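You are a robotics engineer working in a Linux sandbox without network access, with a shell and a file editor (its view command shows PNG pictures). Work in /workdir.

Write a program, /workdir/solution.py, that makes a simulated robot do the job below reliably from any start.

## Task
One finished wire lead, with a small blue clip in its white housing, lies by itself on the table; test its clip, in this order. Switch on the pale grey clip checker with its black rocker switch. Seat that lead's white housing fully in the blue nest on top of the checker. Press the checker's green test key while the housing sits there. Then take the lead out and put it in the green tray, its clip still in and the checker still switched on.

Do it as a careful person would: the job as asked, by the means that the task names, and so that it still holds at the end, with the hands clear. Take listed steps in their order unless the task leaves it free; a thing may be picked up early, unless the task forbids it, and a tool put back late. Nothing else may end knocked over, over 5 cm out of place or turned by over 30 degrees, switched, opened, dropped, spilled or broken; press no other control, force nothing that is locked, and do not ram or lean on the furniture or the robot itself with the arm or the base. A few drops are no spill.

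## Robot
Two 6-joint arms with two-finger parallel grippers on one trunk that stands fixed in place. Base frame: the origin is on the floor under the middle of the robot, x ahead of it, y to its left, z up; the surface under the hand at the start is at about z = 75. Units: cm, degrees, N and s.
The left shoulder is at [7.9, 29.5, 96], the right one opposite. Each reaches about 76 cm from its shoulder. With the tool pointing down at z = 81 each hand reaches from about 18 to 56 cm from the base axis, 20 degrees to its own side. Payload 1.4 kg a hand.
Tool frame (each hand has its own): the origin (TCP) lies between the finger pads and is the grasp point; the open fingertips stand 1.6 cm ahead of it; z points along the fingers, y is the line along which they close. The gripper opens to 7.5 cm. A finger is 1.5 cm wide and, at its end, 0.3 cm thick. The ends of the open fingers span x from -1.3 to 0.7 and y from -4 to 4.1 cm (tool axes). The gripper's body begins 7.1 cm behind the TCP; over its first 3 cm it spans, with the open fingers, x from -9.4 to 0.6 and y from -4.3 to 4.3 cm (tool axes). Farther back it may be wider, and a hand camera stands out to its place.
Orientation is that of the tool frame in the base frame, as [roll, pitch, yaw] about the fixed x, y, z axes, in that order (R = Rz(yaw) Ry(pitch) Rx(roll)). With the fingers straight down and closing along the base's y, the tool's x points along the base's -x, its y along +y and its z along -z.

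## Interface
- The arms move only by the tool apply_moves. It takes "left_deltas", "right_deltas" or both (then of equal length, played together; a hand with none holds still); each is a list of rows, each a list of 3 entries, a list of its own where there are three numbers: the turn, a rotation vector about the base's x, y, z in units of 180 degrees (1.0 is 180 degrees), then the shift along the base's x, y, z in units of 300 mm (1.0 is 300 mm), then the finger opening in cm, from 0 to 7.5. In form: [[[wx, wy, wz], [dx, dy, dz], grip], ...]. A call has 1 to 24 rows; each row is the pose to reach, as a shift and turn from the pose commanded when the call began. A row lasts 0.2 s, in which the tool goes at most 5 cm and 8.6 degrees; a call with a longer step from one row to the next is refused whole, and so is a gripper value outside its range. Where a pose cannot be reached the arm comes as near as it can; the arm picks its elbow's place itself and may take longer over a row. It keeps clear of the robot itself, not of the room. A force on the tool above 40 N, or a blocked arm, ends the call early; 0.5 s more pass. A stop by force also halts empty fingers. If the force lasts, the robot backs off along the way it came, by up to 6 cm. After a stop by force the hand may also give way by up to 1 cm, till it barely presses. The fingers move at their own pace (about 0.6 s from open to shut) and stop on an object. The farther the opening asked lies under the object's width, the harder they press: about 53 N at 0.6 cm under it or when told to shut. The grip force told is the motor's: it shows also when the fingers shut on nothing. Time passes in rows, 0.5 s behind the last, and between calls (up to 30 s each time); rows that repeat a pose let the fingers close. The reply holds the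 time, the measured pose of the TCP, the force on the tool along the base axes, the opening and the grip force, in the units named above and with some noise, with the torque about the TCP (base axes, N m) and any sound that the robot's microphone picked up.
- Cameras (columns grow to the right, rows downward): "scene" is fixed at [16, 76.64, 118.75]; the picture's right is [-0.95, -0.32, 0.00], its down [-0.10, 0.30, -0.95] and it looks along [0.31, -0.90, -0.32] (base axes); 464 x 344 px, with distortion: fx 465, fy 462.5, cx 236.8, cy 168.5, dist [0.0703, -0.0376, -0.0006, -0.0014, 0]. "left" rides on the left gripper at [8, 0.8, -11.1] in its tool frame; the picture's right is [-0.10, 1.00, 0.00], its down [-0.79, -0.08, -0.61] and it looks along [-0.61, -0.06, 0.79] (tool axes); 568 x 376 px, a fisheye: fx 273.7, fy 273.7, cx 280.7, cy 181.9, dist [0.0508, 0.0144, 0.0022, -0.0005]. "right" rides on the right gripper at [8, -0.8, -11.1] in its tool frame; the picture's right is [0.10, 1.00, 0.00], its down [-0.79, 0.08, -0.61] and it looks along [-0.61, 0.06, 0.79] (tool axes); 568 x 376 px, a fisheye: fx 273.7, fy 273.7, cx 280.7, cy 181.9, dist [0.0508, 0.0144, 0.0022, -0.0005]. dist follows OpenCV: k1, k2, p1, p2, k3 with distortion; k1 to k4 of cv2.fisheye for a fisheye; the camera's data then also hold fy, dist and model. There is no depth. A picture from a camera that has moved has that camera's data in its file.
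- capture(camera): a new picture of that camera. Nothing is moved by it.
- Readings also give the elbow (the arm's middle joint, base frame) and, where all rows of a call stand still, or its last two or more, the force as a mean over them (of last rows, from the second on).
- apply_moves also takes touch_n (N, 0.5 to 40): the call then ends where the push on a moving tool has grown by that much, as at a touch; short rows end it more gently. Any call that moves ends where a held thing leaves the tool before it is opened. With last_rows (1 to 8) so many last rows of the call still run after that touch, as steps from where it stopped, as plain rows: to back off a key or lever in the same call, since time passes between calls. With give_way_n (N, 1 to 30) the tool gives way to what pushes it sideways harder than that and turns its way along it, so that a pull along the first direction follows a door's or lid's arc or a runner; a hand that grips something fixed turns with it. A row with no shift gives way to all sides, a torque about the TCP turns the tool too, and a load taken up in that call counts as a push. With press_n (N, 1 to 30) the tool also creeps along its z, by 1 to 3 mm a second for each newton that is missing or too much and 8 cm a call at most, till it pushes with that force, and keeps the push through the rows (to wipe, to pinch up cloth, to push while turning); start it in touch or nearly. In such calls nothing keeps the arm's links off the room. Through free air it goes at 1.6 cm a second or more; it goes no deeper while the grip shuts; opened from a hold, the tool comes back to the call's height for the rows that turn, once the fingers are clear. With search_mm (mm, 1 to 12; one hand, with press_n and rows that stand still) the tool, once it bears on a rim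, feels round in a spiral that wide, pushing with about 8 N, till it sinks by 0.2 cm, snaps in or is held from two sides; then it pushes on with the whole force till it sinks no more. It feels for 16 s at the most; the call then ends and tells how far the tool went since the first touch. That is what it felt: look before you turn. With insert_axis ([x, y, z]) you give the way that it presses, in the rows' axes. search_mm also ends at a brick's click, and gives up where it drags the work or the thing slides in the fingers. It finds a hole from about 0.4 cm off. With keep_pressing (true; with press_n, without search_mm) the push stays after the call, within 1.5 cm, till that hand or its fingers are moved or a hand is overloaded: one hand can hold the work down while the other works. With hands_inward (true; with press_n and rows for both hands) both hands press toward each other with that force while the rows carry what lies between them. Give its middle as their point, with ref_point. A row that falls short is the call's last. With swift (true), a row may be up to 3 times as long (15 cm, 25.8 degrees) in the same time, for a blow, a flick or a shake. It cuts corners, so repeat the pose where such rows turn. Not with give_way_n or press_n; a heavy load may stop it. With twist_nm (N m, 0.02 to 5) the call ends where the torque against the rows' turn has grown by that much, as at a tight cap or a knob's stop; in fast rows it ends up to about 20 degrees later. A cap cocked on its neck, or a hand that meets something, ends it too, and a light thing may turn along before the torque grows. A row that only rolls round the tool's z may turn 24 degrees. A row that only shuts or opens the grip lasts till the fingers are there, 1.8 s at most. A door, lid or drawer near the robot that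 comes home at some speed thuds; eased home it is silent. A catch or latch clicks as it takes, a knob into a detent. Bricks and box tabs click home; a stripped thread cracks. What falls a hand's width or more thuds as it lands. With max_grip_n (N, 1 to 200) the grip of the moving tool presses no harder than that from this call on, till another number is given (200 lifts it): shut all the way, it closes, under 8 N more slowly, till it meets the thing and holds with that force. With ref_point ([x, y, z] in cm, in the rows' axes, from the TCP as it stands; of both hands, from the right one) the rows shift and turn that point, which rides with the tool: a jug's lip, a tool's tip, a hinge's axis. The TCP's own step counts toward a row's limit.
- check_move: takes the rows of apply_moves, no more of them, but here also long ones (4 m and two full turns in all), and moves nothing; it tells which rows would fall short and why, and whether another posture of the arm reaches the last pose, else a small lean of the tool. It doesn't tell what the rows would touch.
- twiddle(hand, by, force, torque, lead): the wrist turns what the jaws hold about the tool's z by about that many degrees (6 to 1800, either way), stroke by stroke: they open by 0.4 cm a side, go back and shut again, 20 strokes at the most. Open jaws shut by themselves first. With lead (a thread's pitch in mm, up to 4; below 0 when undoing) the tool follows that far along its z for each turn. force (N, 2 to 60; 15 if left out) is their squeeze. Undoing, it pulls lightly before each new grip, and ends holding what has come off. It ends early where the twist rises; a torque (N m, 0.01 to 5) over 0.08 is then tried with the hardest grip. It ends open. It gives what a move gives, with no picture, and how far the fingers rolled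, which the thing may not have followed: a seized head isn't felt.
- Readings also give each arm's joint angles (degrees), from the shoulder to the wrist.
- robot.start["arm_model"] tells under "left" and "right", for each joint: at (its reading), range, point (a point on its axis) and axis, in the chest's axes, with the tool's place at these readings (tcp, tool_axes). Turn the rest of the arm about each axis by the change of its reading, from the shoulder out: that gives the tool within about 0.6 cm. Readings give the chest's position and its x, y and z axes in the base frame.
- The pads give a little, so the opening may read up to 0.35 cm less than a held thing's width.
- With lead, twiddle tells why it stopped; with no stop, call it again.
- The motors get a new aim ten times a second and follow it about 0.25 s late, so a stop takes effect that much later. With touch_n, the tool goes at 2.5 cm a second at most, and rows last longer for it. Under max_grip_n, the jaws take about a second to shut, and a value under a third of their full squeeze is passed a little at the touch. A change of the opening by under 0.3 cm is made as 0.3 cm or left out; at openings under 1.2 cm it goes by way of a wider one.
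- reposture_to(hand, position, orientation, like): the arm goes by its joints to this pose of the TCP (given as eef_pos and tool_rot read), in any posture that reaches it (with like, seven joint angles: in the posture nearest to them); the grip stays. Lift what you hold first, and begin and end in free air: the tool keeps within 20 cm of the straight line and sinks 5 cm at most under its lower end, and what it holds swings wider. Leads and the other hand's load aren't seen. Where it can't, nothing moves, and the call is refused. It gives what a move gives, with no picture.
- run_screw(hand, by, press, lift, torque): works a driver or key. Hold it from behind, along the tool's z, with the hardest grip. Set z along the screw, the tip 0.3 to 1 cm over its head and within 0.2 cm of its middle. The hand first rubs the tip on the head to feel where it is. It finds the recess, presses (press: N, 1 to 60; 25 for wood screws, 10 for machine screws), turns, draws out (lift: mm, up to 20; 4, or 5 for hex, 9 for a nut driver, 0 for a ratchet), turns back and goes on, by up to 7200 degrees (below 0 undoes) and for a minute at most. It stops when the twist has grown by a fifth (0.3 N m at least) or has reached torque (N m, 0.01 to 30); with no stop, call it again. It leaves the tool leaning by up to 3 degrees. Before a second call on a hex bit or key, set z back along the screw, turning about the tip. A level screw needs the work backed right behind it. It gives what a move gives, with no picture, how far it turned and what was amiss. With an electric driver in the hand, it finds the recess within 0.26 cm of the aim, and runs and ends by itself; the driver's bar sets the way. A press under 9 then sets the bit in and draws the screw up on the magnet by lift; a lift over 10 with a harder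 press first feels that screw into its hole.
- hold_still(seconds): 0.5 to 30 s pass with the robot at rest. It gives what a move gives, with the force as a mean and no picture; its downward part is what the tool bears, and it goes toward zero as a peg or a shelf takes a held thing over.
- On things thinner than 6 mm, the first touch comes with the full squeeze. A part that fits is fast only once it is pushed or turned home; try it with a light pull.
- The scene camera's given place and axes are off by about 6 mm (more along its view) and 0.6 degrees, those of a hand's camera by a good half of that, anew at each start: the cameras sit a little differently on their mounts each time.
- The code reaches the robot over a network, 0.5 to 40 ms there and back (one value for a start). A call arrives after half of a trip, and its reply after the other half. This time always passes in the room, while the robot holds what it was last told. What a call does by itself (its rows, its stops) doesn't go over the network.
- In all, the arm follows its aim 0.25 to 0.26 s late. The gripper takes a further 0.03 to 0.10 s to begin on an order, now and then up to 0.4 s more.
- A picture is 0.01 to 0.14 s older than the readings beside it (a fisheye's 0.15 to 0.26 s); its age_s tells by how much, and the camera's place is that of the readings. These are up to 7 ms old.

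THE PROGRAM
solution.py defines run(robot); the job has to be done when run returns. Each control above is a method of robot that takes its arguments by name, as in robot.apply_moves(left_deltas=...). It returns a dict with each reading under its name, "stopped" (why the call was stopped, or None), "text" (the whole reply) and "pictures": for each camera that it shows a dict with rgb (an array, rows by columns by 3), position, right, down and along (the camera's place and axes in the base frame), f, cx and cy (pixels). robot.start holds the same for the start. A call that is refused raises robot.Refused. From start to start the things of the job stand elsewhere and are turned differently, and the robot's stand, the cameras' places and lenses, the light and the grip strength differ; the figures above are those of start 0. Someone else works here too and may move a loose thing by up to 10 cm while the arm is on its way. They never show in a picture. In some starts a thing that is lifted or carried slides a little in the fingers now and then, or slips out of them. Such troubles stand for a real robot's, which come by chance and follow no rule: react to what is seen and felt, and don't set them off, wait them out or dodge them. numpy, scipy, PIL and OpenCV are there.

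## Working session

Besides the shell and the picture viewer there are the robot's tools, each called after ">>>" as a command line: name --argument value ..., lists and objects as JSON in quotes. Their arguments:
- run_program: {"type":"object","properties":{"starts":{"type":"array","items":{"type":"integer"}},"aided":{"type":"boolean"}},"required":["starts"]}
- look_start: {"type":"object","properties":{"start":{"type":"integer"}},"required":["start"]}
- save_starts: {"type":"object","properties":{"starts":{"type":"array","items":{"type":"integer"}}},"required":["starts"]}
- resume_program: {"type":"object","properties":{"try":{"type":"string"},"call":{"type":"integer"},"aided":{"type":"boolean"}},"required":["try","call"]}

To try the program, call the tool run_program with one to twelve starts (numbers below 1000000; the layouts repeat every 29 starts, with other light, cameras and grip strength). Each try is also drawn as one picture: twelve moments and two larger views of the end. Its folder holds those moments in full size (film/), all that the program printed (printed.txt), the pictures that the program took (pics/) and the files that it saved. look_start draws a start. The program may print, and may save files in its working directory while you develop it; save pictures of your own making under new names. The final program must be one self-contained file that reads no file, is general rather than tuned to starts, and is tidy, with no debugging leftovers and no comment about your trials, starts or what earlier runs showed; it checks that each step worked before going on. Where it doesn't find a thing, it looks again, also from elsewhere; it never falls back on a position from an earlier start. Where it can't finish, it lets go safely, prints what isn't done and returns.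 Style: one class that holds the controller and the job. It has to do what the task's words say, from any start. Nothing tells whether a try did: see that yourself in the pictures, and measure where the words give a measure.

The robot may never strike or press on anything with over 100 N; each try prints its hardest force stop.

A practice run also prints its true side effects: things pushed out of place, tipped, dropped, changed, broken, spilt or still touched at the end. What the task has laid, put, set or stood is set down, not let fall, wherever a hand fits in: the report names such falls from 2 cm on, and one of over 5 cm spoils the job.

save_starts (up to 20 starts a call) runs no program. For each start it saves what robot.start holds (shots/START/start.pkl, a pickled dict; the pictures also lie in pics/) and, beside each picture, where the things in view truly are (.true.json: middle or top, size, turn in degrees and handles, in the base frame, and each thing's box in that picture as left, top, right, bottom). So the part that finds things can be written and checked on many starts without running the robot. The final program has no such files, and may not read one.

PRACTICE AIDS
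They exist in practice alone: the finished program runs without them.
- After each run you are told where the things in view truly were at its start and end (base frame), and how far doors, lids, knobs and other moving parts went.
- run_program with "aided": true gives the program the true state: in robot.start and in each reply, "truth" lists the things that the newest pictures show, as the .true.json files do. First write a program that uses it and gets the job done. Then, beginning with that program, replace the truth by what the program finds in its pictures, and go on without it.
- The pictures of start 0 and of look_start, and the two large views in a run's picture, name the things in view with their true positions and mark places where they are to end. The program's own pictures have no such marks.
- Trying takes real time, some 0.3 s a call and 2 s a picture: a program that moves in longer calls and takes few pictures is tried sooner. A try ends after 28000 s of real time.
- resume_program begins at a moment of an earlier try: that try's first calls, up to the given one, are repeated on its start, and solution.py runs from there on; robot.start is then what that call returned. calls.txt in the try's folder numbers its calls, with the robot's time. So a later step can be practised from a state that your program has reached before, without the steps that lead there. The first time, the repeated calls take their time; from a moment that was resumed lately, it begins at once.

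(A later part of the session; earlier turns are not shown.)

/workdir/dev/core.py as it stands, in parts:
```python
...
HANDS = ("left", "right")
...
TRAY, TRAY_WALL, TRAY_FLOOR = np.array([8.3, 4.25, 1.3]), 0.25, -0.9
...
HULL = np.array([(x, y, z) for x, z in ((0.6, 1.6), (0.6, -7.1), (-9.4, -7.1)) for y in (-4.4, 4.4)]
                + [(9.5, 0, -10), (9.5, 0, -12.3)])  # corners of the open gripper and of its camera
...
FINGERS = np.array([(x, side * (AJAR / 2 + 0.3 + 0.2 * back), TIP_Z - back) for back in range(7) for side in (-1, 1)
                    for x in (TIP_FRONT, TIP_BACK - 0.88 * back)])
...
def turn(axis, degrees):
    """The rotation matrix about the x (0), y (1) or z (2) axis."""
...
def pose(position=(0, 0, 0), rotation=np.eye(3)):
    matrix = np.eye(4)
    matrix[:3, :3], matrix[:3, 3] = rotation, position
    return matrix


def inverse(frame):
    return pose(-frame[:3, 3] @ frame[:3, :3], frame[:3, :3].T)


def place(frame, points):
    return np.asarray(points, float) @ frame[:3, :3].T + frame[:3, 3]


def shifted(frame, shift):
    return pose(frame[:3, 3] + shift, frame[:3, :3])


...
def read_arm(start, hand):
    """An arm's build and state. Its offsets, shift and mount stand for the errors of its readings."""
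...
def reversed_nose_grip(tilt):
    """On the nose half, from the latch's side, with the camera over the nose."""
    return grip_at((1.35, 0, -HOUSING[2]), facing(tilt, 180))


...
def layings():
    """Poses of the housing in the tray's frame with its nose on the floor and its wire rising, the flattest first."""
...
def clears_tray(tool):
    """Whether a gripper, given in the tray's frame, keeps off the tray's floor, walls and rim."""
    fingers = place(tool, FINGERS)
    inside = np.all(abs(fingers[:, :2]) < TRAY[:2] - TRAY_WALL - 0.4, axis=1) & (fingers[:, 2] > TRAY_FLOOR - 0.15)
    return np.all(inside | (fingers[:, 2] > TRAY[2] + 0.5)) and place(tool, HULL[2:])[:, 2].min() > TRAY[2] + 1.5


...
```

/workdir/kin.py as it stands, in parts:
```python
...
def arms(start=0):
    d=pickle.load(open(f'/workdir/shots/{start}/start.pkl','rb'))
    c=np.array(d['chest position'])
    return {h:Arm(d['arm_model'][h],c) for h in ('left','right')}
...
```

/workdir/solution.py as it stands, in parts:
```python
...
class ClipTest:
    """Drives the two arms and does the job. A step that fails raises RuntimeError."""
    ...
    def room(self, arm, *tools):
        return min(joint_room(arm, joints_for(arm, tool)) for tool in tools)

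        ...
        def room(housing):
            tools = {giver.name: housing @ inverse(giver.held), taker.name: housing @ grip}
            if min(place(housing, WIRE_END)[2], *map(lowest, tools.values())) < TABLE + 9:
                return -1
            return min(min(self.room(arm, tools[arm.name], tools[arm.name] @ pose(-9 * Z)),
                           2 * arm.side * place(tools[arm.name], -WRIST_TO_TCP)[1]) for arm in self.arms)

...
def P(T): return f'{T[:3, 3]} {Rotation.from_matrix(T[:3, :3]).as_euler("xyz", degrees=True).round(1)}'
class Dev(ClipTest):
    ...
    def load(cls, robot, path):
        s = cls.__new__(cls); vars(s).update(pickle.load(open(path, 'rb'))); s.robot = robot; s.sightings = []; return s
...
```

```bash
cd /workdir && sed -n 1,420p dev/job.py
```

```text
# ---------------------------------------------------------------- the job

class ClipTest:
    """Drives the two arms and does the job. A step that fails raises RuntimeError."""

    def __init__(self, robot):
        self.robot = robot
        self.arms = [read_arm(robot.start, hand) for hand in HANDS]
        self.checker = self.tray = self.lead = None  # where each was last seen
        self.sightings, self.lit = [], set()
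        self.surveyed = self.seated = self.tested = self.in_tray = False
        for arm in self.arms:
            self.learn_mount(read_view(robot.start["pictures"][arm.name], arm))

    # ------------------------------------------------------------ controller

    def tool(self, arm):
        return tool_pose(arm, arm.q)

    def other(self, arm):
        return self.arms[arm is self.arms[0]]

    def room(self, arm, *tools):
        return min(joint_room(arm, joints_for(arm, tool)) for tool in tools)

    def reach(self, arm, tool):
        q = joints_for(arm, tool)
        if joint_room(arm, q) < 1:
            raise RuntimeError(f"the {arm.name} arm cannot reach")
        return q

    def send(self, arm, aims):
        """Plays joint aims, one a row."""
        arm.parked = False
        for at in range(0, len(aims), 24):
            start, part = forward(arm, arm.aim), aims[at:at + 24]
            rows = [[(Rotation.from_matrix(tool[:3, :3] @ start[:3, :3].T).as_rotvec() / np.pi).tolist(),
                     ((tool[:3, 3] - start[:3, 3]) / 30).tolist(), arm.grip] for tool in (forward(arm, q) for q in part)]
            reply = self.robot.apply_moves(**{arm.name + "_deltas": rows})
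            for each in self.arms:
                each.q, each.opening = read_joints(each, reply), reply[each.name + "_gripper_width"]
            arm.aim = arm.q if reply["stopped"] else part[-1]
            for each in self.arms:
                if each.held is not None and each.opening < HOUSING[1]:
                    self.lead, each.held = self.tool(each) @ each.held, None
                    raise RuntimeError("the lead slipped out of the fingers")
            if reply["stopped"]:
                raise RuntimeError(reply["stopped"])

    def follow(self, arm, goals, loads=np.zeros((1, 6)), hold=0):
        """Takes the joints through goals; each aim leads its goal by the friction that holds the joint back."""
        before = np.array([arm.q] * 3 + goals)[:-3]
        aims = list(goals + PLAY * np.tanh((goals - before) / 0.15) + loads)
        arm.load = loads[-1]
        self.send(arm, aims + aims[-1:] * hold)

    def slide(self, arm, tool, step=1.2):
        """Moves the tool along a straight line, slowing toward its end."""
        start = self.tool(arm)
        way = difference(start, tool)
        count = int(2.1 * (np.linalg.norm(way / (1, 1, 1, 3, 3, 3)) / step) ** 0.8) + 1
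        shares = np.sin(np.pi / 2 * np.arange(1, count + 1) / count)
        self.follow(arm, [self.reach(arm, nudged(start, way * share)) for share in shares])

    def settle(self, arm, tool, within):
        """Works the joints through their friction until the fingertips are at their place."""
        for _ in range(8):
            miss = difference(self.tool(arm) @ pose(FINGERTIP), tool @ pose(FINGERTIP))
            if np.linalg.norm(miss[:3]) < within and np.linalg.norm(miss[3:]) < 1:
                return
            self.slide(arm, tool)

    def push(self, arm, point, *stages):
        """Goes through stages: a pose, the force that a point of the tool is to exert there, and a number of rows.

        The joints are soft, so each is aimed past its goal by as much as that force bends it."""
        goals, loads = [arm.q], [arm.load]
        for tool, force, rows in stages:
            goal = self.reach(arm, tool)
            load = np.degrees(force @ np.degrees(jacobian(arm, goal, point)[:3]) / STIFFNESS)
            goals += list(np.linspace(goals[-1], goal, rows + 1)[1:])
            loads += list(np.linspace(loads[-1], load, rows + 1)[1:])
        self.follow(arm, goals[1:], np.array(loads[1:]))

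    def route(self, arm, start, end, splits=2):
        """Joint goals from one free pose to another, by a way that doesn't sag toward the table."""
        tools = [tool_pose(arm, q) for q in np.linspace(start, end, 41)]
        heights = np.array([lowest(tool) for tool in tools])
        sag = min(heights[0], heights[-1], TABLE + 12) - heights.min()
        if sag > 1 and splits:
            via = joints_for(arm, shifted(tools[heights.argmin()], (sag + 2) * Z))
            if joint_room(arm, via) > 1:
                return self.route(arm, start, via, splits - 1) + self.route(arm, via, end, splits - 1)
        steps = np.array([difference(a, b) for a, b in zip(tools, tools[1:])])
        count = int(40 * max(np.linalg.norm(steps[:, :3], axis=1).max() / 3.3, np.linalg.norm(steps[:, 3:], axis=1).max() / 6)) + 3
        even = np.arange(1, count + 1) / count
        return list(start + (even / 2 + (1 - np.cos(np.pi * even)) / 4)[:, None] * (end - start))

    def travel(self, arm, tool):
        self.follow(arm, self.route(arm, arm.q, self.reach(arm, tool)), hold=1)

    def go(self, arm, tool):
        """Travels to a pose once the other arm is out of the way."""
        self.park(self.other(arm))
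        self.travel(arm, tool)

    def park(self, arm):
        if not arm.parked:
            self.travel(arm, pose(arm.base + (22, 2 * arm.side, 2), facing(0, 0)))
            arm.parked = True

    def back_off(self, arm, distance):
        self.slide(arm, self.tool(arm) @ pose(-distance * Z))

    def set_grip(self, arm, opening):
        if arm.grip != opening:
            arm.grip = opening
            self.send(arm, [arm.aim] * 3)

    def grasp(self, arm, housing):
        """Shuts the fingers on a housing whose pose is known."""
        held = centred(inverse(self.tool(arm)) @ housing)
        self.set_grip(arm, 0.0)
        if abs(arm.opening - 2 * HOUSING[1]) > 0.4:
            self.set_grip(arm, AJAR)
            raise RuntimeError("the fingers missed the housing")
        arm.held = held

    def release(self, arm):
        self.lead, arm.held = self.tool(arm) @ arm.held, None
        self.set_grip(arm, AJAR)

    def look(self, arm):
        view = read_view(self.robot.capture(camera=arm.name)["pictures"][arm.name], arm)
        self.learn_mount(view)
        return view

    # ------------------------------------------------------------ finding things

    def learn_mount(self, view):
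        arm = view.arm
        if arm.mount_share < 0.85 and view.opening > 6:
            mount, share = fit_mount(view, arm.mount)
            if share > max(arm.mount_share, 0.5):
                arm.mount, arm.mount_share = mount, share

    def search(self, name, find, arm, near=None):
        """Looks at one place after another, the last known one first, until find gives something."""
        start = arm.base if near is None else near[:3, 3]
        places = sorted(SEARCH_PLACES, key=lambda point: np.linalg.norm(point - start[:2]))
        for point in ([] if near is None else [start]) + places:
            point = np.array([*point[:2], TABLE])
            views = [(each, viewpoint(each, point, 36, slant, heading(point - each.base) / 2))
                     for each in (arm, self.other(arm)) for slant in (10, 20, 35, 50)]
            for each, tool in [view for view in views if self.room(*view) > 8][:1]:
                self.go(each, tool)
                found = find(self.look(each))
                if found is not None:
                    return found
        raise RuntimeError(f"the {name} is not to be seen")

    def sight_checker(self, view, rough=True):
        """Looks for the checker where it was last, then all over the picture."""
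        fit = None if self.checker is None else fit_checker(view, self.checker, self.lit, rough)
        fit = fit or first(fit_checker(view, spot, self.lit, True) for spot in spot_checker(view, TABLE_AREA))
        if fit:
            self.checker = camera_pose(view) @ fit.pose
        return fit

    def check_checker(self, arm):
        """Sights the checker anew from where the arm is; gives the picture."""
        view, before = self.look(arm), self.checker
        if not self.sight_checker(view, rough=False):
            self.back_off(arm, 5)
            self.search("checker", self.sight_checker, arm, before)
            raise RuntimeError("the checker was lost from view")
        if np.linalg.norm(self.checker[:3, 3] - before[:3, 3]) > 1.5:
            raise RuntimeError("the checker has moved")
        return view

    def sight_lead(self, view):
        spots = list(spot_housings(view, TABLE_AREA, TABLE + 0.6))
        if self.lead is not None:
            spots.sort(key=lambda spot: np.linalg.norm(spot[:3, 3] - self.lead[:3, 3]))
        yaws = [end + yaw for end in (0, 180) for yaw in range(-20, 21, 5)]
        return first(fit_lying_housing(view, level(spot, TABLE + HOUSING[2]), 5, yaws) for spot in spots)

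    def sight_held(self, view, guess, reach):
        housing = fit_held_housing(view, guess, reach)
        if housing is None:
            raise RuntimeError("the housing is not to be seen in the fingers")
        return housing

    def check_held(self, view):
        """Sees anew how the housing lies in the camera's own hand."""
        tool = self.tool(view.arm)
        view.arm.held = centred(inverse(tool) @ self.sight_held(view, tool @ view.arm.held, 12))

    def calibrate(self, arm, count=5):
        """Sees the checker from postures that differ widely and finds the errors of the arm's readings."""
        target = place(self.checker, KEY_TOP / 2)
        tools = [viewpoint(arm, target, distance, slant, heading(target - arm.base) + yaw, roll)
                 for distance, slant, yaw, roll in product((22, 30, 40), (30, 45, 60), (-35, 0, 35), (-60, 0, 60))]
        postures = [joints_for(arm, tool) for tool in tools if lowest(tool) > TABLE + 11
                    and place(inverse(self.checker) @ tool, HULL)[:, 0].max() < 3]
        postures = np.array([q for q in postures if joint_room(arm, q) > 10])
        taken = [postures.mean(0)]
        for _ in range(2 * count):
            q = postures[np.linalg.norm(postures[:, None] - taken, axis=2).min(1).argmax()]
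            taken.append(q)
            self.go(arm, tool_pose(arm, q))
            view = self.look(arm)
            fit = self.sight_checker(view)
            if fit:
                self.sightings.append((view, fit))
                self.solve_calibration()
            if sum(view.arm is arm for view, _ in self.sightings) >= count:
                return
        raise RuntimeError("the checker is not seen well enough")

    def solve_calibration(self):
        spread = np.r_[np.tile([2, 2, 2, 2, 2, 4, 0.5, 0.5, 0.5], 2)]

        def misses(values):
            for arm, own in zip(self.arms, values[:18].reshape(2, 9)):
                arm.offsets, arm.shift = own[:6], own[6:]
            self.checker = pose((*values[18:20], TABLE + NEST_HEIGHT), turn(2, values[20]))
            return np.concatenate([values[:18] / spread] + [
                difference(self.checker, camera_pose(view) @ fit.pose) / np.sqrt(np.diag(fit.covariance) + np.repeat((0.01, 0.06), 3))
                for view, fit in self.sightings])

        start = np.r_[np.zeros(18), self.checker[:2, 3], heading(self.checker[:3, 0])]
        return misses(least_squares(misses, start, loss="soft_l1", f_scale=2).x)

    # ------------------------------------------------------------ planning

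    def can_seat(self, arm, held):
        tools = [self.checker @ housing @ inverse(held) for housing in (SEATED, entering(arm.side, 0.4 * X, 1))]
        return self.room(arm, *tools) > 3 and place(tools[0], HULL[2:])[:, 2].min() > TABLE + 2.8

    def laying(self, arm, held):
        """The tool's pose in the tray's frame at which the arm lets the lead go; None if it cannot."""
        tools = (housing @ inverse(held) for housing in layings())
        return first(tool for tool in tools if clears_tray(tool)
                     and self.room(arm, self.tray @ tool, shifted(self.tray @ tool, 5 * Z)) > 5)

    def holder(self):
        """The arm that is to work at the nest: if possible one that can also reach the tray."""
        held = inverse(rear_grip())
        return max(self.arms, key=lambda arm: (self.can_seat(arm, held), -np.linalg.norm(self.tray[:3, 3] - arm.base)))

    def picking(self):
        """The arm and the grip with which to pick the lead up."""
        arm = self.holder()
        grips = [nose_grip(tilt) for tilt in (10, 20, 30, 40)] + [reversed_nose_grip(tilt) for tilt in (15, 30, 40)]
        for arm, grip in product((arm, self.other(arm)) if self.tested else (self.other(arm), arm), grips):
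            if self.room(arm, self.lead @ grip, shifted(self.lead @ grip, 8 * Z)) > 8:
                return arm, grip
        raise RuntimeError("the lead lies out of reach")

    def meeting_place(self, giver, taker, grip):
        """A pose of the housing in free air at which both arms have room."""
        def room(housing):
            tools = {giver.name: housing @ inverse(giver.held), taker.name: housing @ grip}
            if min(place(housing, WIRE_END)[2], *map(lowest, tools.values())) < TABLE + 9:
                return -1
            return min(min(self.room(arm, tools[arm.name], tools[arm.name] @ pose(-9 * Z)),
                           2 * arm.side * place(tools[arm.name], -WRIST_TO_TCP)[1]) for arm in self.arms)

        places = (pose((x, 0, TABLE + height), turn(2, yaw) @ turn(1, pitch) @ turn(0, roll)) for height, yaw, pitch, x, roll
                  in product((16, 26), range(0, 360, 30), (70, 50, 30, 0), (42, 36), range(0, 360, 20)))
        best = max(places, key=lambda housing: min(room(housing), 14))
        if room(best) < 3:
            raise RuntimeError("the hands cannot meet")
        return best

    # ------------------------------------------------------------ steps

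    def survey(self):
        left, right = self.arms
        self.sightings = []
        self.search("checker", self.sight_checker, left)
        self.calibrate(left)
        self.tray = self.search("green tray", find_tray, left)
        self.calibrate(right)
        self.surveyed = True

    def press(self, arm, spot, force):
        """Presses a spot of the checker with the shut fingertips and reads the lamps."""
        options = [(each, grip_at(spot, facing(tilt, -each.side * yaw)))
                   for each in (arm, self.other(arm)) for tilt in (48, 55, 62) for yaw in (0, 15)]
        arm, grip = max(options, key=lambda option: min(self.room(option[0], self.checker @ option[1]), 12))

        def above(height, back=0):
            return self.checker @ shifted(grip, (-back, 0, height))

        self.go(arm, above(6, 4))
        self.check_checker(arm)
        self.set_grip(arm, 0.0)
        self.slide(arm, above(2.2))
        self.check_checker(arm)
        self.settle(arm, above(0.7), 0.15)
        self.push(arm, FINGERTIP, (above(-0.1), 0 * Z, 3), (above(-0.3), -force * Z, 3), (above(-0.3), -force * Z, 2))
        self.push(arm, FINGERTIP, (above(-0.1), 0 * Z, 2), (above(1.5), 0 * Z, 2))
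        self.slide(arm, above(6, 4))
        self.lit = lit_lamps(self.check_checker(arm), self.checker)

    def switch_on(self):
        self.press(self.arms[1], ROCKER_AT + (0, -0.65, 0.67), 4)
        if "power" not in self.lit:
            raise RuntimeError("the power lamp stays dark")

    def pick_up(self):
        arm = self.holder()
        self.lead = self.search("lead", self.sight_lead, arm if self.tested else self.other(arm), self.lead)
        arm, grip = self.picking()

        def sight(height):
            lead = fit_lying_housing(self.look(arm), level(self.lead, height + HOUSING[2]), 24)
            if lead is None:
                raise RuntimeError("the lead is no longer where it was")
            self.lead = lead

        self.go(arm, shifted(self.lead @ grip, 6 * Z))
        self.set_grip(arm, AJAR)
        sight(TABLE)
        self.slide(arm, shifted(self.lead @ grip, 2 * Z))
        sight(TABLE)
        for _ in range(3):
            self.settle(arm, shifted(self.lead @ grip, 0.6 * Z), 0.15)
            self.push(arm, FINGERTIP, (shifted(self.lead @ grip, -0.3 * Z), -0.5 * Z, 4), (shifted(self.lead @ grip, -0.3 * Z), -1.5 * Z, 2))
            sight(place(self.tool(arm), FINGERTIP)[2])
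            miss = place(inverse(self.lead) @ self.tool(arm), FINGERTIP) - place(grip, FINGERTIP)
            if abs(miss[0]) < 0.2 and abs(miss[1]) < 0.4:
                break
        self.grasp(arm, self.lead)
        self.slide(arm, shifted(self.lead @ grip, 8 * Z))

    def hand_over(self, giver):
        taker = self.other(giver)
        grip = rear_grip() if inverse(giver.held)[2, 3] > 0 else reversed_nose_grip(8)
        self.go(giver, self.meeting_place(giver, taker, grip) @ inverse(giver.held))
        housing = expected = self.tool(giver) @ giver.held
        self.set_grip(taker, AJAR)
        self.travel(taker, housing @ grip @ pose(-9 * Z))
        for back in (4, 1.5):
            self.slide(taker, housing @ grip @ pose(-back * Z))
            housing = self.sight_held(self.look(taker), pose(housing[:3, 3], expected[:3, :3]), 24)
        self.settle(taker, housing @ grip, 0.12)
        self.grasp(taker, housing)
        self.release(giver)
        self.back_off(giver, 8)

    def seat(self, arm):
        """Leans the housing on a corner of its nose, feels that into a corner of the mouth, then rights it."""
        signs = np.array([1, arm.side, 1])

        def tool(corner, lean):
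            return self.checker @ entering(arm.side, np.array(corner), lean) @ inverse(arm.held)

        def push(*stages):
            self.push(arm, place(arm.held, NOSE), *[(tool(corner, lean), self.checker[:3, :3] @ (signs * force), rows)
                                                    for corner, lean, force, rows in stages])
            return signs * place(inverse(self.checker) @ self.tool(arm) @ arm.held, signs * HOUSING) - (*MOUTH, 0)

        self.go(arm, tool((-2, -0.25, 6), 1))
        self.check_held(self.check_checker(arm))
        self.slide(arm, tool((-0.6, -0.25, 1.8), 1))
        self.check_held(self.check_checker(arm))
        self.settle(arm, tool((-0.6, -0.25, 0.5), 1), 0.13)
        x, y, z = push(((-0.6, -0.25, -0.2), 1, (0, 0, 0), 3), ((-0.6, -0.25, -0.2), 1, (0, 0, -1), 1),
                       ((0.4, -0.25, -0.3), 1, (0.5, 0, -1.5), 7))
        x, y, z = push(((x, y, z), 1, (0.3, 0, -1.5), 1), ((x, 0.25, z - 0.2), 1, (0.3, 2.5, -1.5), 5),
                       ((x, 0.15, z - 0.5), 0, (0.5, 1.5, -2), 6))
        if z < -0.7:
            home = (x - 0.05, np.clip(y, -0.1, 0), -NEST_DEPTH)
            x, y, z = push((home, 0, (0, 0, -3), 3), (home, 0, (0, 0, -6), 3), (home, 0, (0, 0, -6), 1), (home, 0, (0, 0, -0.5), 2))
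        if z > 0.4 - NEST_DEPTH:
            push(((x, y, z), 0, (0, 0, 0), 2), ((x, y, 2), 0, (0, 0, 0), 5))
            raise RuntimeError("the housing did not enter the nest")
        self.release(arm)
        self.seated = True
        self.back_off(arm, 7)

    def test(self):
        self.press(self.holder(), KEY_TOP, 6)
        self.tested = "pass" in self.lit
        if not self.tested:
            self.take_out()
            raise RuntimeError("the pass lamp stays dark")

    def take_out(self):
        arm, grip = self.holder(), SEATED @ rear_grip() @ pose((-0.1, 0, -0.05))
        self.go(arm, self.checker @ shifted(grip, (-5, 0, 5)))
        self.set_grip(arm, AJAR)
        self.check_checker(arm)
        self.slide(arm, self.checker @ shifted(grip, (-1.5, 0, 2.5)))
        self.check_checker(arm)
        self.slide(arm, self.checker @ shifted(grip, 0.7 * Z))
        self.settle(arm, self.checker @ grip, 0.15)
        self.seated = False
        self.grasp(arm, self.checker @ SEATED)
        self.slide(arm, shifted(self.tool(arm), 2.5 * Z), 0.5)
        self.slide(arm, shifted(self.tool(arm), (-2, 0, 5)))

    def put_in_tray(self, arm):
        self.tray = self.search("green tray", find_tray, arm, self.tray)
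        grip = self.laying(arm, arm.held)
        if grip is None:
            return self.hand_over(arm)

        def sight():
            tray = fit_tray(self.look(arm), self.tray)
            if tray is None:
                raise RuntimeError("the green tray is no longer where it was")
            self.tray = tray

        def above(height, inward):
```

```bash
cd /workdir && sed -n 420,470p dev/job.py; echo -------; sed -n 282,360p dev/core.py; echo ------; cat dev/tail.py dev/full.py build.py dev/t_plan.py summ.py endpics.py
```

```text
        def above(height, inward):
            return self.tray @ shifted(grip, (-inward * np.sign(place(grip @ arm.held, NOSE)[0]), 0, height))

        away = above(5, 1)
        self.go(arm, away)
        sight()
        self.settle(arm, above(0.8, 1), 0.3)
        self.push(arm, place(arm.held, NOSE), (above(0.5, 1), 0 * Z, 1), (above(0.4, 0), 0 * Z, 4), (above(-0.1, 0), -Z / 2, 3))
        self.release(arm)
        self.slide(arm, away)

        def inspect(view):
            tray = find_tray(view)
            return tray if tray is None else holds_housing(view, tray)

        self.in_tray = self.search("green tray", inspect, arm, self.tray)

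    def advance(self):
        """Takes the step that the state of the job calls for."""
        arm = first(arm for arm in self.arms if arm.held is not None)
        if not self.surveyed:
            self.survey()
        elif "power" not in self.lit and arm is None:
            self.switch_on()
        elif self.seated:
            self.take_out() if self.tested else self.test()
        elif arm is None:
            self.pick_up()
        elif self.tested:
            self.put_in_tray(arm)
        elif self.can_seat(arm, arm.held):
            self.seat(arm)
        else:
            self.hand_over(arm)

    def withdraw(self):
        for arm in self.arms:
            if not arm.parked:
                self.back_off(arm, 5)

    def run(self):
        for _ in range(14):
            try:
                self.advance()
            except RuntimeError as trouble:
                print("Trying again:", trouble)
                self.withdraw()
            if self.in_tray:
                break
        for arm in self.arms:
            self.park(arm)
-------
        part = edge_outline(eye, middle - reach, middle + reach, middle - corner, mix, count, (0.1, 0.9))
        parts.append(outline(place(frame, part[:, :3] + radius * part[:, 3:6]), part[:, 3:6] @ frame[:3, :3].T, mix))
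    return np.vstack(parts)


def face_outline(eye, half, height, mix, counts):
    """The four edges of a level rectangle."""
    corners = [(sx * half[0], sy * half[1], height) for sx, sy in ((1, -1), (1, 1), (-1, 1), (-1, -1))]
    return np.vstack([edge_outline(eye, corners[i], corners[(i + 1) % 4], height * Z, mix, counts[i % 2], (0.2, 0.8))
                      for i in range(4)])


def key_outline(eye):
    parts = []
    for side, height, bevel in ((0, KEY_TOP[2], 0.12), (180, DECK, 0.0)):
        around = np.radians(heading(KEY_TOP - eye) + side + np.linspace(-77, 77, 10))
        radial = np.c_[np.cos(around), np.sin(around), 0 * around]
        points = np.r_[KEY_TOP[:2], height - bevel] + (KEY_RADIUS - bevel) * radial
        outward = unit(np.cross(np.cross(Z, radial), points - eye))
        outward *= np.sign((outward * (radial + (Z if bevel else -Z))).sum(1))[:, None]
        parts.append(outline(points + bevel * outward, outward, (1, 0, 0)))
    return np.vstack(parts)


def lamp_outline(eye, middle):
    across = unit(np.cross(middle - eye, Z))
    around = np.linspace(0, 2 * np.pi, 8, endpoint=False)[:, None]
    outward = np.cos(around) * across + np.sin(around) * np.cross(unit(middle - eye), across)
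    return outline(middle + LAMP_RADIUS * outward, outward, (0, 0, 1))


def behind_box(eye, points, frame, half):
    """Which points a box hides from the eye."""
    eye, points = place(inverse(frame), eye), place(inverse(frame), points)
    way = points - eye + 1e-9
    first, second = (-half - eye) / way, (half - eye) / way
    enter = np.minimum(first, second).max(1)
    return (enter < np.maximum(first, second).min(1)) & (enter < 0.995)


def checker_outline(eye, lit):
    rocker = pose(ROCKER_AT, turn(0, ROCKER_TILT if "power" in lit else -ROCKER_TILT))
    nest = pose((0, 0, DECK / 2))
    case = box_outline(eye, pose(CASE_AT), CASE, 0.47, (0, 0, -1), 14)
    parts = [np.vstack([box_outline(eye, nest, NEST, 0.04, (1, 0, 0), 8, standing=True),
                        face_outline(eye, MOUTH, 0, (0, 0.5, 0.5), (5, 5))[:20 if eye[2] > 3 else 0]]),
             key_outline(eye), box_outline(eye, rocker, ROCKER, 0.12, (0.3, 0.4, 0.3), 5),
             np.vstack([lamp_outline(eye, np.array(middle)) for name, middle in LAMPS.items() if name not in lit])]
    parts = [part[part[:, 2] > DECK - 0.02] for part in parts] + [case[case[:, 2] > 0.5 - NEST_HEIGHT]]
    solids = [(nest, NEST + 0.1), (pose(KEY_TOP - 0.45 * Z), np.array([0.8, 0.8, 0.55])), (rocker, ROCKER + 0.1)]
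    for i, (frame, half) in enumerate(solids):
        parts = [part if k == i else part[~behind_box(eye, part[:, :3], frame, half)] for k, part in enumerate(parts)]
    return np.vstack(parts)


def finger_outline(eye, opening):
    parts, mix = [], (0.3, 0.4, 0.3)
    for side in (-1, 1):
        y = side * opening / 2
        front, back, outer = (TIP_FRONT, y, TIP_Z), (TIP_BACK, y, TIP_Z), (TIP_FRONT, y + side * 0.3, TIP_Z)
        inside = np.array([0, y + side * 0.4, 0])
        parts += [edge_outline(eye, front, outer, inside, mix, 3, (0.35, 0.65)),
                  edge_outline(eye, front, back, inside, mix, 4, (0.3, 0.8)),
                  edge_outline(eye, back, (TIP_BACK - 1.32, y, 0.1), inside, mix, 6, (0.2, 1.0)),
                  edge_outline(eye, outer, (TIP_FRONT + 0.05, y + side * 0.747, -1.2), inside, mix, 8, (0.15, 0.9))]
    return np.vstack(parts)


def draw_outline(view, in_camera, edges, masked):
    """The edges of an outline that are in the picture, with their pixels and their outward directions there."""
    pixels = project(view, place(in_camera, edges[:, :3]))
    normals = unit(project(view, place(in_camera, edges[:, :3] + 0.02 * edges[:, 3:6])) - pixels)
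    keep = in_picture(view, pixels)
    if masked and len(edges):
        keep &= sample(gripper_mask(view), pixels[None], cv2.INTER_NEAREST)[0] == 0
    return edges[keep], pixels[keep], normals[keep]


def match_outline(view, guess, shape, reach, depths=(0,), yaws=(0,), masked=True):
------


# ================================================================ dev only
import sys, pickle, time, traceback, os
np.set_printoptions(precision=2, suppress=True, linewidth=220)
class Tee:
    def __init__(s): s.f = open('log.txt', 'w')
    def write(s, t): s.f.write(t); s.f.flush()
    def flush(s): pass
class Rec:
    """records all calls"""
    def __init__(s, robot):
        s.r = robot; s.start = robot.start; s.Refused = robot.Refused; s.n = 0; s.npic = 0; s.f = open('rec.pkl', 'wb'); s.truth = {}; s.last = dict(robot.start)
        s.keep('start', {}, robot.start)
    def keep(s, name, kw, rep):
        d = dict(rep); d.pop('arm_model', None) if name != 'start' else 0
        d['pictures'] = {k: {**p, 'rgb': cv2.imencode('.png', np.asarray(p['rgb']))[1]} for k, p in rep.get('pictures', {}).items()}
        pickle.dump((name, kw, d), s.f); s.f.flush(); s.last.update(rep)
        for t in rep.get('truth') or []: s.truth[t['name']] = t
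    def __getattr__(s, name):
        def call(**kw):
            rep = getattr(s.r, name)(**kw); s.n += 1; s.keep(name, kw, rep)
            if rep.get('stopped'): print('STOPPED', s.n, rep['text'])
            return rep
        return call
FITS = []
def _overlay(v, in_camera, edges, masked, label, size=150):
    e, p, n = draw_outline(v, in_camera, edges, masked)
    if not len(p): p = v.middle[None]
    c = (p.min(0) + p.max(0)) / 2; w = max((p.max(0) - p.min(0)).max() * 1.2 + 25, 60); z = 2 * size / w
    M = np.array([[z, 0, size - c[0] * z], [0, z, size - c[1] * z]])
    o = cv2.warpAffine(((v.linear / np.percentile(v.linear, 99.7)).clip(0, 1) ** (1 / 2.4) * 255).astype(np.uint8), M, (2 * size, 2 * size), flags=cv2.INTER_CUBIC)
    for a in p * z + M[:, 2]: cv2.circle(o, tuple((a * 16).astype(int)), 16, (255, 0, 255), -1, cv2.LINE_AA, 4)
    cv2.putText(o, label, (3, 14), 0, 0.45, (255, 255, 0), 1)
    return o
_fit_outline = fit_outline
def fit_outline(sights, guess, spread, reaches, prior=None, masked=True):
    fit = _fit_outline(sights, guess, spread, reaches, prior, masked)
    for v, to_camera, shape in sights:
        ic = to_camera @ fit.pose
        os.makedirs('fits', exist_ok=True)
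        cv2.imwrite(f'fits/{len(FITS):03d}.png', _overlay(v, ic, shape(inverse(ic)[:3, 3]), masked, f'{len(FITS)} c{getattr(v, "call", 0)} {v.arm.name[0]} {fit.share:.2f}')[..., ::-1]); FITS.append(1)
    return fit
def P(T): return f'{T[:3, 3]} {Rotation.from_matrix(T[:3, :3]).as_euler("xyz", degrees=True).round(1)}'
class Dev(ClipTest):
    def log(s, *a): print(f'[{s.robot.n} {s.robot.last["clock"]:.0f}s f{len(FITS)}]', *a)
    def look(s, arm):
        v = super().look(arm); v.call = s.robot.n; return v
    def advance(s):
        s.save(f'{s.robot.n + s.base:03d}', quiet=True); return super().advance()
    base = 0
    def true(s, name):
        t = s.robot.truth.get(name); return t and (t.get('centre', t.get('top')), t.get('yaw'), t.get('tilt'), t.get('now'))
    def save(s, tag, quiet=False):
        st = {k: v for k, v in vars(s).items() if k not in ('robot', 'sightings')}
        pickle.dump(st, open(f'state_{tag}.pkl', 'wb')); quiet or s.log('SAVED', tag)
    @classmethod
    def load(cls, robot, path):
        s = cls.__new__(cls); vars(s).update(pickle.load(open(path, 'rb'))); s.robot = robot; s.sightings = []; return s
def _wrap(name):
    f = getattr(ClipTest, name)
    def g(s, *a, **k):
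        r = f(s, *a, **k); note(s, name, a, r); return r
    setattr(Dev, name, g)
def note(s, name, a, r):
    arm = a[0] if a and hasattr(a[0], 'q') else None; lead = s.true('finished wire lead') or ''
    if name == 'settle': s.log('  settled', (s.tool(arm) @ pose(FINGERTIP))[:3, 3] - (a[1] @ pose(FINGERTIP))[:3, 3])
    elif name == 'push':
        at = place(inverse(s.checker) @ s.tool(arm), a[1]); s.log('  pushed', at if abs(at[:2]).max() < 7 else place(s.tool(arm), a[1]), s.robot.last[arm.name + '_ft_force'])
    elif name == 'check_checker': s.log('  checker', P(s.checker))
    elif name == 'sight_held': s.log('  held', difference(a[1], r), lead)
    elif name == 'search': s.log('  found', a[0], P(r) if isinstance(r, np.ndarray) else r if isinstance(r, np.bool_) else '')
    elif name == 'grasp': s.log('  grasped', arm.name, arm.opening, place(inverse(arm.held), FINGERTIP), lead)
    elif name in ('laying', 'meeting_place'): s.log('  ' + name, r is not None and P(r))
    elif name == 'picking': s.log('  picking', r[0].name, P(r[1]))
    elif name == 'calibrate': s.log('  calibrated', arm.name, arm.offsets, arm.shift, arm.mount[:3, 3], round(arm.mount_share, 2), abs(s.solve_calibration()[18:]).max().round(1))
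    else: s.log(name.upper(), s.lit, lead)
for _n in 'settle push check_checker sight_held search grasp laying meeting_place picking calibrate survey switch_on pick_up hand_over seat test take_out put_in_tray withdraw'.split(): _wrap(_n)
def run(robot):
    out = sys.stdout; sys.stdout = Tee(); t = time.time()
    try: experiment(Rec(robot))
    except Exception:
        traceback.print_exc(file=sys.stdout); print(traceback.format_exc()[-400:], file=out)
    print('real time', round(time.time() - t)); sys.stdout = out
def experiment(robot):
    j = Dev(robot); j.run(); j.log('END', j.in_tray)
import sys
parts=['dev/core.py','dev/job.py']+(['dev/tail.py',sys.argv[1]] if len(sys.argv)>1 else ['dev/end.py'])
open('/workdir/solution.py','w').write(''.join(open('/workdir/'+p).read() for p in parts))
compile(open('/workdir/solution.py').read(),'s','exec')
import sys,pickle,time; sys.path.insert(0,'/workdir'); import os; os.chdir('/tmp')
from solution import *
lay=pickle.load(open('/workdir/dev/layouts.pkl','rb'))
for s,(c,t,yaw) in enumerate(lay):
    st=pickle.load(open(f'/workdir/shots/{s}/start.pkl','rb'))
    j=ClipTest.__new__(ClipTest); j.arms=[read_arm(st,h) for h in HANDS]; j.tested=False
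    j.checker=pose(c+(23.5,7.7,5.3)); j.tray=pose(t,turn(2,yaw)); j.lead=pose(c)
    h=j.holder(); g,grip=j.picking(); g.held=inverse(grip); t0=time.time()
    M=j.meeting_place(g,h,rear_grip()); t1=time.time(); T=j.laying(h,inverse(rear_grip())); t2=time.time()
    H=T is not None and T@inverse(rear_grip())
    print(s,h.name,j.can_seat(h,inverse(rear_grip())),g.name,P(grip)[-18:],P(M),round(j.room(g,M@grip)),round(j.room(h,M@rear_grip())),T is not None and (P(H),place(H,WIRE_END)),round(t1-t0,1),round(t2-t1,1))
    if T is None:
        h.held=inverse(rear_grip()); M=j.meeting_place(h,g,reversed_nose_grip(8)); T=j.laying(g,inverse(reversed_nose_grip(8))); print('   back',P(M),j.room(h,M@rear_grip()),j.room(g,M@reversed_nose_grip(8)),P(T@inverse(reversed_nose_grip(8))))
import sys,glob,re
for d in sorted(glob.glob(f'/workdir/runs/{sys.argv[1]}_*'),key=lambda s:int(s.split('start')[-1])):
    out=[]
    for l in open(d+'/log.txt'):
        m=re.match(r'\[(\d+) (\d+)s f\d+\] ([A-Z_]+)',l)
        if m and m[3]!='WITHDRAW': out.append(f'{m[3].lower()}@{m[1]}')
        elif l.startswith(('Trying','STOPPED','Traceback','Not done')): out.append('<'+l.strip().replace('Trying again: ','')[:60]+'>')
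        elif l.startswith('real'): out.append(l.strip())
        if m and m[3]=='END': out.append(l.split()[-1]+' '+m[2]+'s')
    print(d.split('_')[-1],' '.join(out))
"""endpics.py RUNNO: crop of the tray in the last captured picture of each start"""
import sys,glob; sys.path.insert(0,'/workdir/dev')
from util import *
imgs=[]
for d in sorted(glob.glob(f'/workdir/runs/{sys.argv[1]}_*'),key=lambda s:int(s.split('start')[-1])):
    st,V=views(d,sorted(glob.glob(d+'/state_*'))[-1]); v=V[max(V)]; t=find_tray(v)
    if t is None: t=st['tray']
    g=np.stack(np.meshgrid(np.arange(-11,11,.05),np.arange(7,-7,-.05),[0.]),-1)[:,:,0]
    px=project(v,place(inverse(camera_pose(v))@t,g)); o=sample(rgb(v),px,cv2.INTER_CUBIC); cv2.putText(o,d.split('_')[-1],(3,16),0,0.55,(255,255,0),2); imgs.append(o)
mont(imgs,4,'/workdir/pics/p.png')
```

```bash
cd /workdir && sed -n 360,376p dev/core.py; cat > /tmp/t9.py <<'E'
import sys,pickle,time; sys.path.insert(0,'/workdir'); import os; os.chdir('/tmp')
from solution import *
lay=pickle.load(open('/workdir/dev/layouts.pkl','rb'))
for s,(c,t,yaw) in enumerate(lay): print(s,c,t,yaw)
s=3; c,t,yaw=lay[s]
st=pickle.load(open(f'/workdir/shots/{s}/start.pkl','rb'))
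j=ClipTest.__new__(ClipTest); j.arms=[read_arm(st,h) for h in HANDS]; j.tray=pose(t,turn(2,yaw))
held=inverse(reversed_nose_grip(8))
n=0
for h in layings():
    tool=h@inverse(held)
    r=j.room(j.arms[0],j.tray@tool,shifted(j.tray@tool,5*Z))
    if r>5:
        f=place(tool,FINGERS); n+=1
        if n<25: print(P(h),round(r),f[:,2].min().round(2),clears_tray(tool),abs(f[f[:,2]<TRAY[2]+.5][:,:2]).max(0),place(tool, HULL[2:])[:, 2].min())
print(n)
E
python3 /tmp/t9.py
```

```text
def match_outline(view, guess, shape, reach, depths=(0,), yaws=(0,), masked=True):
    """Slides an outline over the picture; gives the thing's pose in the camera where the contrast fits best."""
    best, stride = (-np.inf, guess), 1 if reach <= 12 else 2
    shifts = np.array(list(product(range(-reach, reach + 1, stride), repeat=2)))
    for depth, yaw in product(depths, yaws):
        trial = shifted(guess, depth * unit(guess[:3, 3])) @ pose(rotation=turn(2, yaw))
        edges, pixels, normals = draw_outline(view, trial, shape(inverse(trial)[:3, 3]), masked)
        if len(edges) < 8:
            continue
        spots = pixels + shifts[:, None]
        change = sample(view.log, spots + 1.5 * normals) - sample(view.log, spots - 1.5 * normals)
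        either = np.tanh(np.linalg.norm(change, axis=2) / 0.6) * np.where(change.sum(2) < 0, 0.6, 0.4)
        rise = np.where(edges[:, 6:].any(1), (change * edges[:, 6:]).sum(2), either)
        scores = np.clip(rise, -0.4, 0.6).mean(1)
        if scores.max() > best[0]:
            near = project(view, trial[:3, 3] + 0.01 * np.eye(3)) - project(view, trial[:3, 3])
            best = scores.max(), shifted(trial, 0.01 * np.linalg.pinv(near.T) @ shifts[scores.argmax()])
0 [39.2 -3.  75.4] [63.0, 17.2, 76.4] 17.0
1 [ 34.2 -13.   75.4] [56.1, 10.9, 76.3] 156.0
2 [39.2 -8.  75.4] [47.1, 14.4, 76.3] 27.0
3 [ 44.2 -13.   75.4] [67.6, 10.5, 76.4] -66.0
4 [39.2 -8.  75.4] [40.7, 18.4, 76.3] -15.0
5 [44.2 -8.  75.4] [56.6, 15.0, 76.3] 127.0
6 [39.2 -8.  75.4] [38.1, 11.1, 76.3] 103.0
7 [39.2 -8.  75.4] [37.7, 15.7, 76.3] -110.0
8 [39.2 -3.  75.4] [49.8, 17.6, 76.3] -168.0
9 [39.2 -8.  75.4] [52.6, 9.2, 76.3] 176.0
10 [44.2 -8.  75.4] [48.0, 17.0, 76.3] 32.0
11 [44.2 -8.  75.4] [50.2, 14.5, 76.3] -89.0
12 [39.2 -8.  75.4] [48.4, 12.8, 76.3] 1.0
13 [ 39.2 -13.   75.4] [45.8, 6.0, 76.3] 165.0
14 [39.2 -8.  75.4] [38.7, 16.3, 76.3] 16.0
15 [34.2 -8.  75.4] [55.3, 12.0, 76.4] -22.0
16 [39.2 -8.  75.4] [41.9, 13.8, 76.3] 139.0
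17 [34.2 -8.  75.4] [49.7, 15.4, 76.3] -127.0
18 [44.2 -3.  75.4] [56.6, 20.7, 76.3] -179.0
19 [34.2 -8.  75.4] [56.0, 15.0, 76.3] -100.0
20 [39.2 -8.  75.4] [42.2, 21.0, 76.3] -103.0
21 [ 39.2 -13.   75.4] [63.5, 7.2, 76.4] -167.0
22 [39.2 -3.  75.4] [58.6, 16.9, 76.3] -24.0
23 [34.2 -8.  75.4] [40.9, 13.4, 76.3] 151.0
24 [44.2 -8.  75.4] [59.3, 13.6, 76.3] -155.0
25 [34.2 -3.  75.4] [48.1, 19.9, 76.3] 40.0
26 [44.2 -3.  75.4] [55.9, 19.9, 76.3] 132.0
27 [44.2 -8.  75.4] [53.8, 16.5, 76.3] 39.0
28 [39.2 -8.  75.4] [53.7, 9.0, 76.3] -2.0
[-6.31 -1.46 -0.15] [ -14.    11.3 -160.7] 5 -1.2 False [8.74 4.85] 6.1096222529619
[-6.24  1.66 -0.22] [-29.9   2.7 170.6] 15 -1.48 False [8.85 3.53] 4.579531729867206
[-6.29 -1.47 -0.22] [ -29.9    2.7 -161.4] 6 -1.48 False [8.19 5.84] 4.579531729867206
[-6.34 -1.47 -0.07] [ -13.6   16.3 -160.6] 14 -1.2 False [8.9  4.89] 5.809913098224038
[-6.4   0.88 -0.22] [-29.9   2.7 177.6] 14 -1.48 False [8.55 2.97] 4.579531729867206
[-6.42 -0.69 -0.22] [ -29.9    2.7 -168.4] 10 -1.48 False [8.21 4.95] 4.579531729867206
[-6.47 -0.69 -0.07] [ -13.6   16.3 -167.6] 12 -1.2 False [8.91 3.94] 5.809913098224038
[-6.25  1.66 -0.13] [-29.5   7.6 170.7] 18 -1.48 False [9.   3.54] 4.470914729225674
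[-6.3  -1.47 -0.13] [ -29.5    7.6 -161.3] 14 -1.48 False [8.31 5.88] 4.470914729225674
[-6.4  -1.48 -0.01] [   2.5   24.9 -160.1] 11 -1.01 False [9.7  4.46] 3.9534153288217952
[-6.37 -1.48  0.01] [ -13.    21.3 -160.5] 19 -1.2 False [9.05 4.93] 4.671872744117841
[-6.46  0.1  -0.22] [ -29.9    2.7 -175.4] 13 -1.48 False [8.12 3.99] 4.579531729867206
[-6.5   0.11 -0.07] [ -13.6   16.3 -174.6] 9 -1.2 False [8.78 2.93] 5.809913098224038
[-6.4   0.88 -0.13] [-29.5   7.6 177.7] 18 -1.48 False [8.7  2.95] 4.470914729225674
[-6.43 -0.69 -0.13] [ -29.5    7.6 -168.3] 16 -1.48 False [8.34 4.97] 4.470914729225674
[-6.48  0.9   0.01] [-13.   21.3 178.5] 10 -1.2 False [8.91 2.68] 4.671872744117841
[-6.5  -0.69  0.01] [ -13.    21.3 -167.5] 17 -1.2 False [9.06 3.96] 4.671872744117841
[-6.27  1.66 -0.04] [-29.1  12.6 170.7] 20 -1.48 False [9.14 3.55] 4.3214218244477545
[-6.31 -1.47 -0.04] [ -29.1   12.6 -161.3] 19 -1.48 False [8.43 5.91] 4.3214218244477545
[-6.45 -1.49  0.07] [   3.1   29.9 -159.8] 17 -1.03 False [9.87 4.51] 2.728844687927659
[-6.36  1.7   0.09] [-12.5  26.3 171.7] 7 -1.19 False [9.21 3.72] 3.4914270740401574
[-6.41 -1.49  0.09] [ -12.5   26.3 -160.3] 24 -1.19 False [9.19 4.96] 3.4914270740401574
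[-6.46  0.1  -0.13] [ -29.5    7.6 -175.3] 17 -1.48 False [8.28 3.99] 4.470914729225674
[-6.54  0.11  0.01] [ -13.    21.3 -174.5] 15 -1.2 False [8.94 2.93] 4.671872744117841
1673
```

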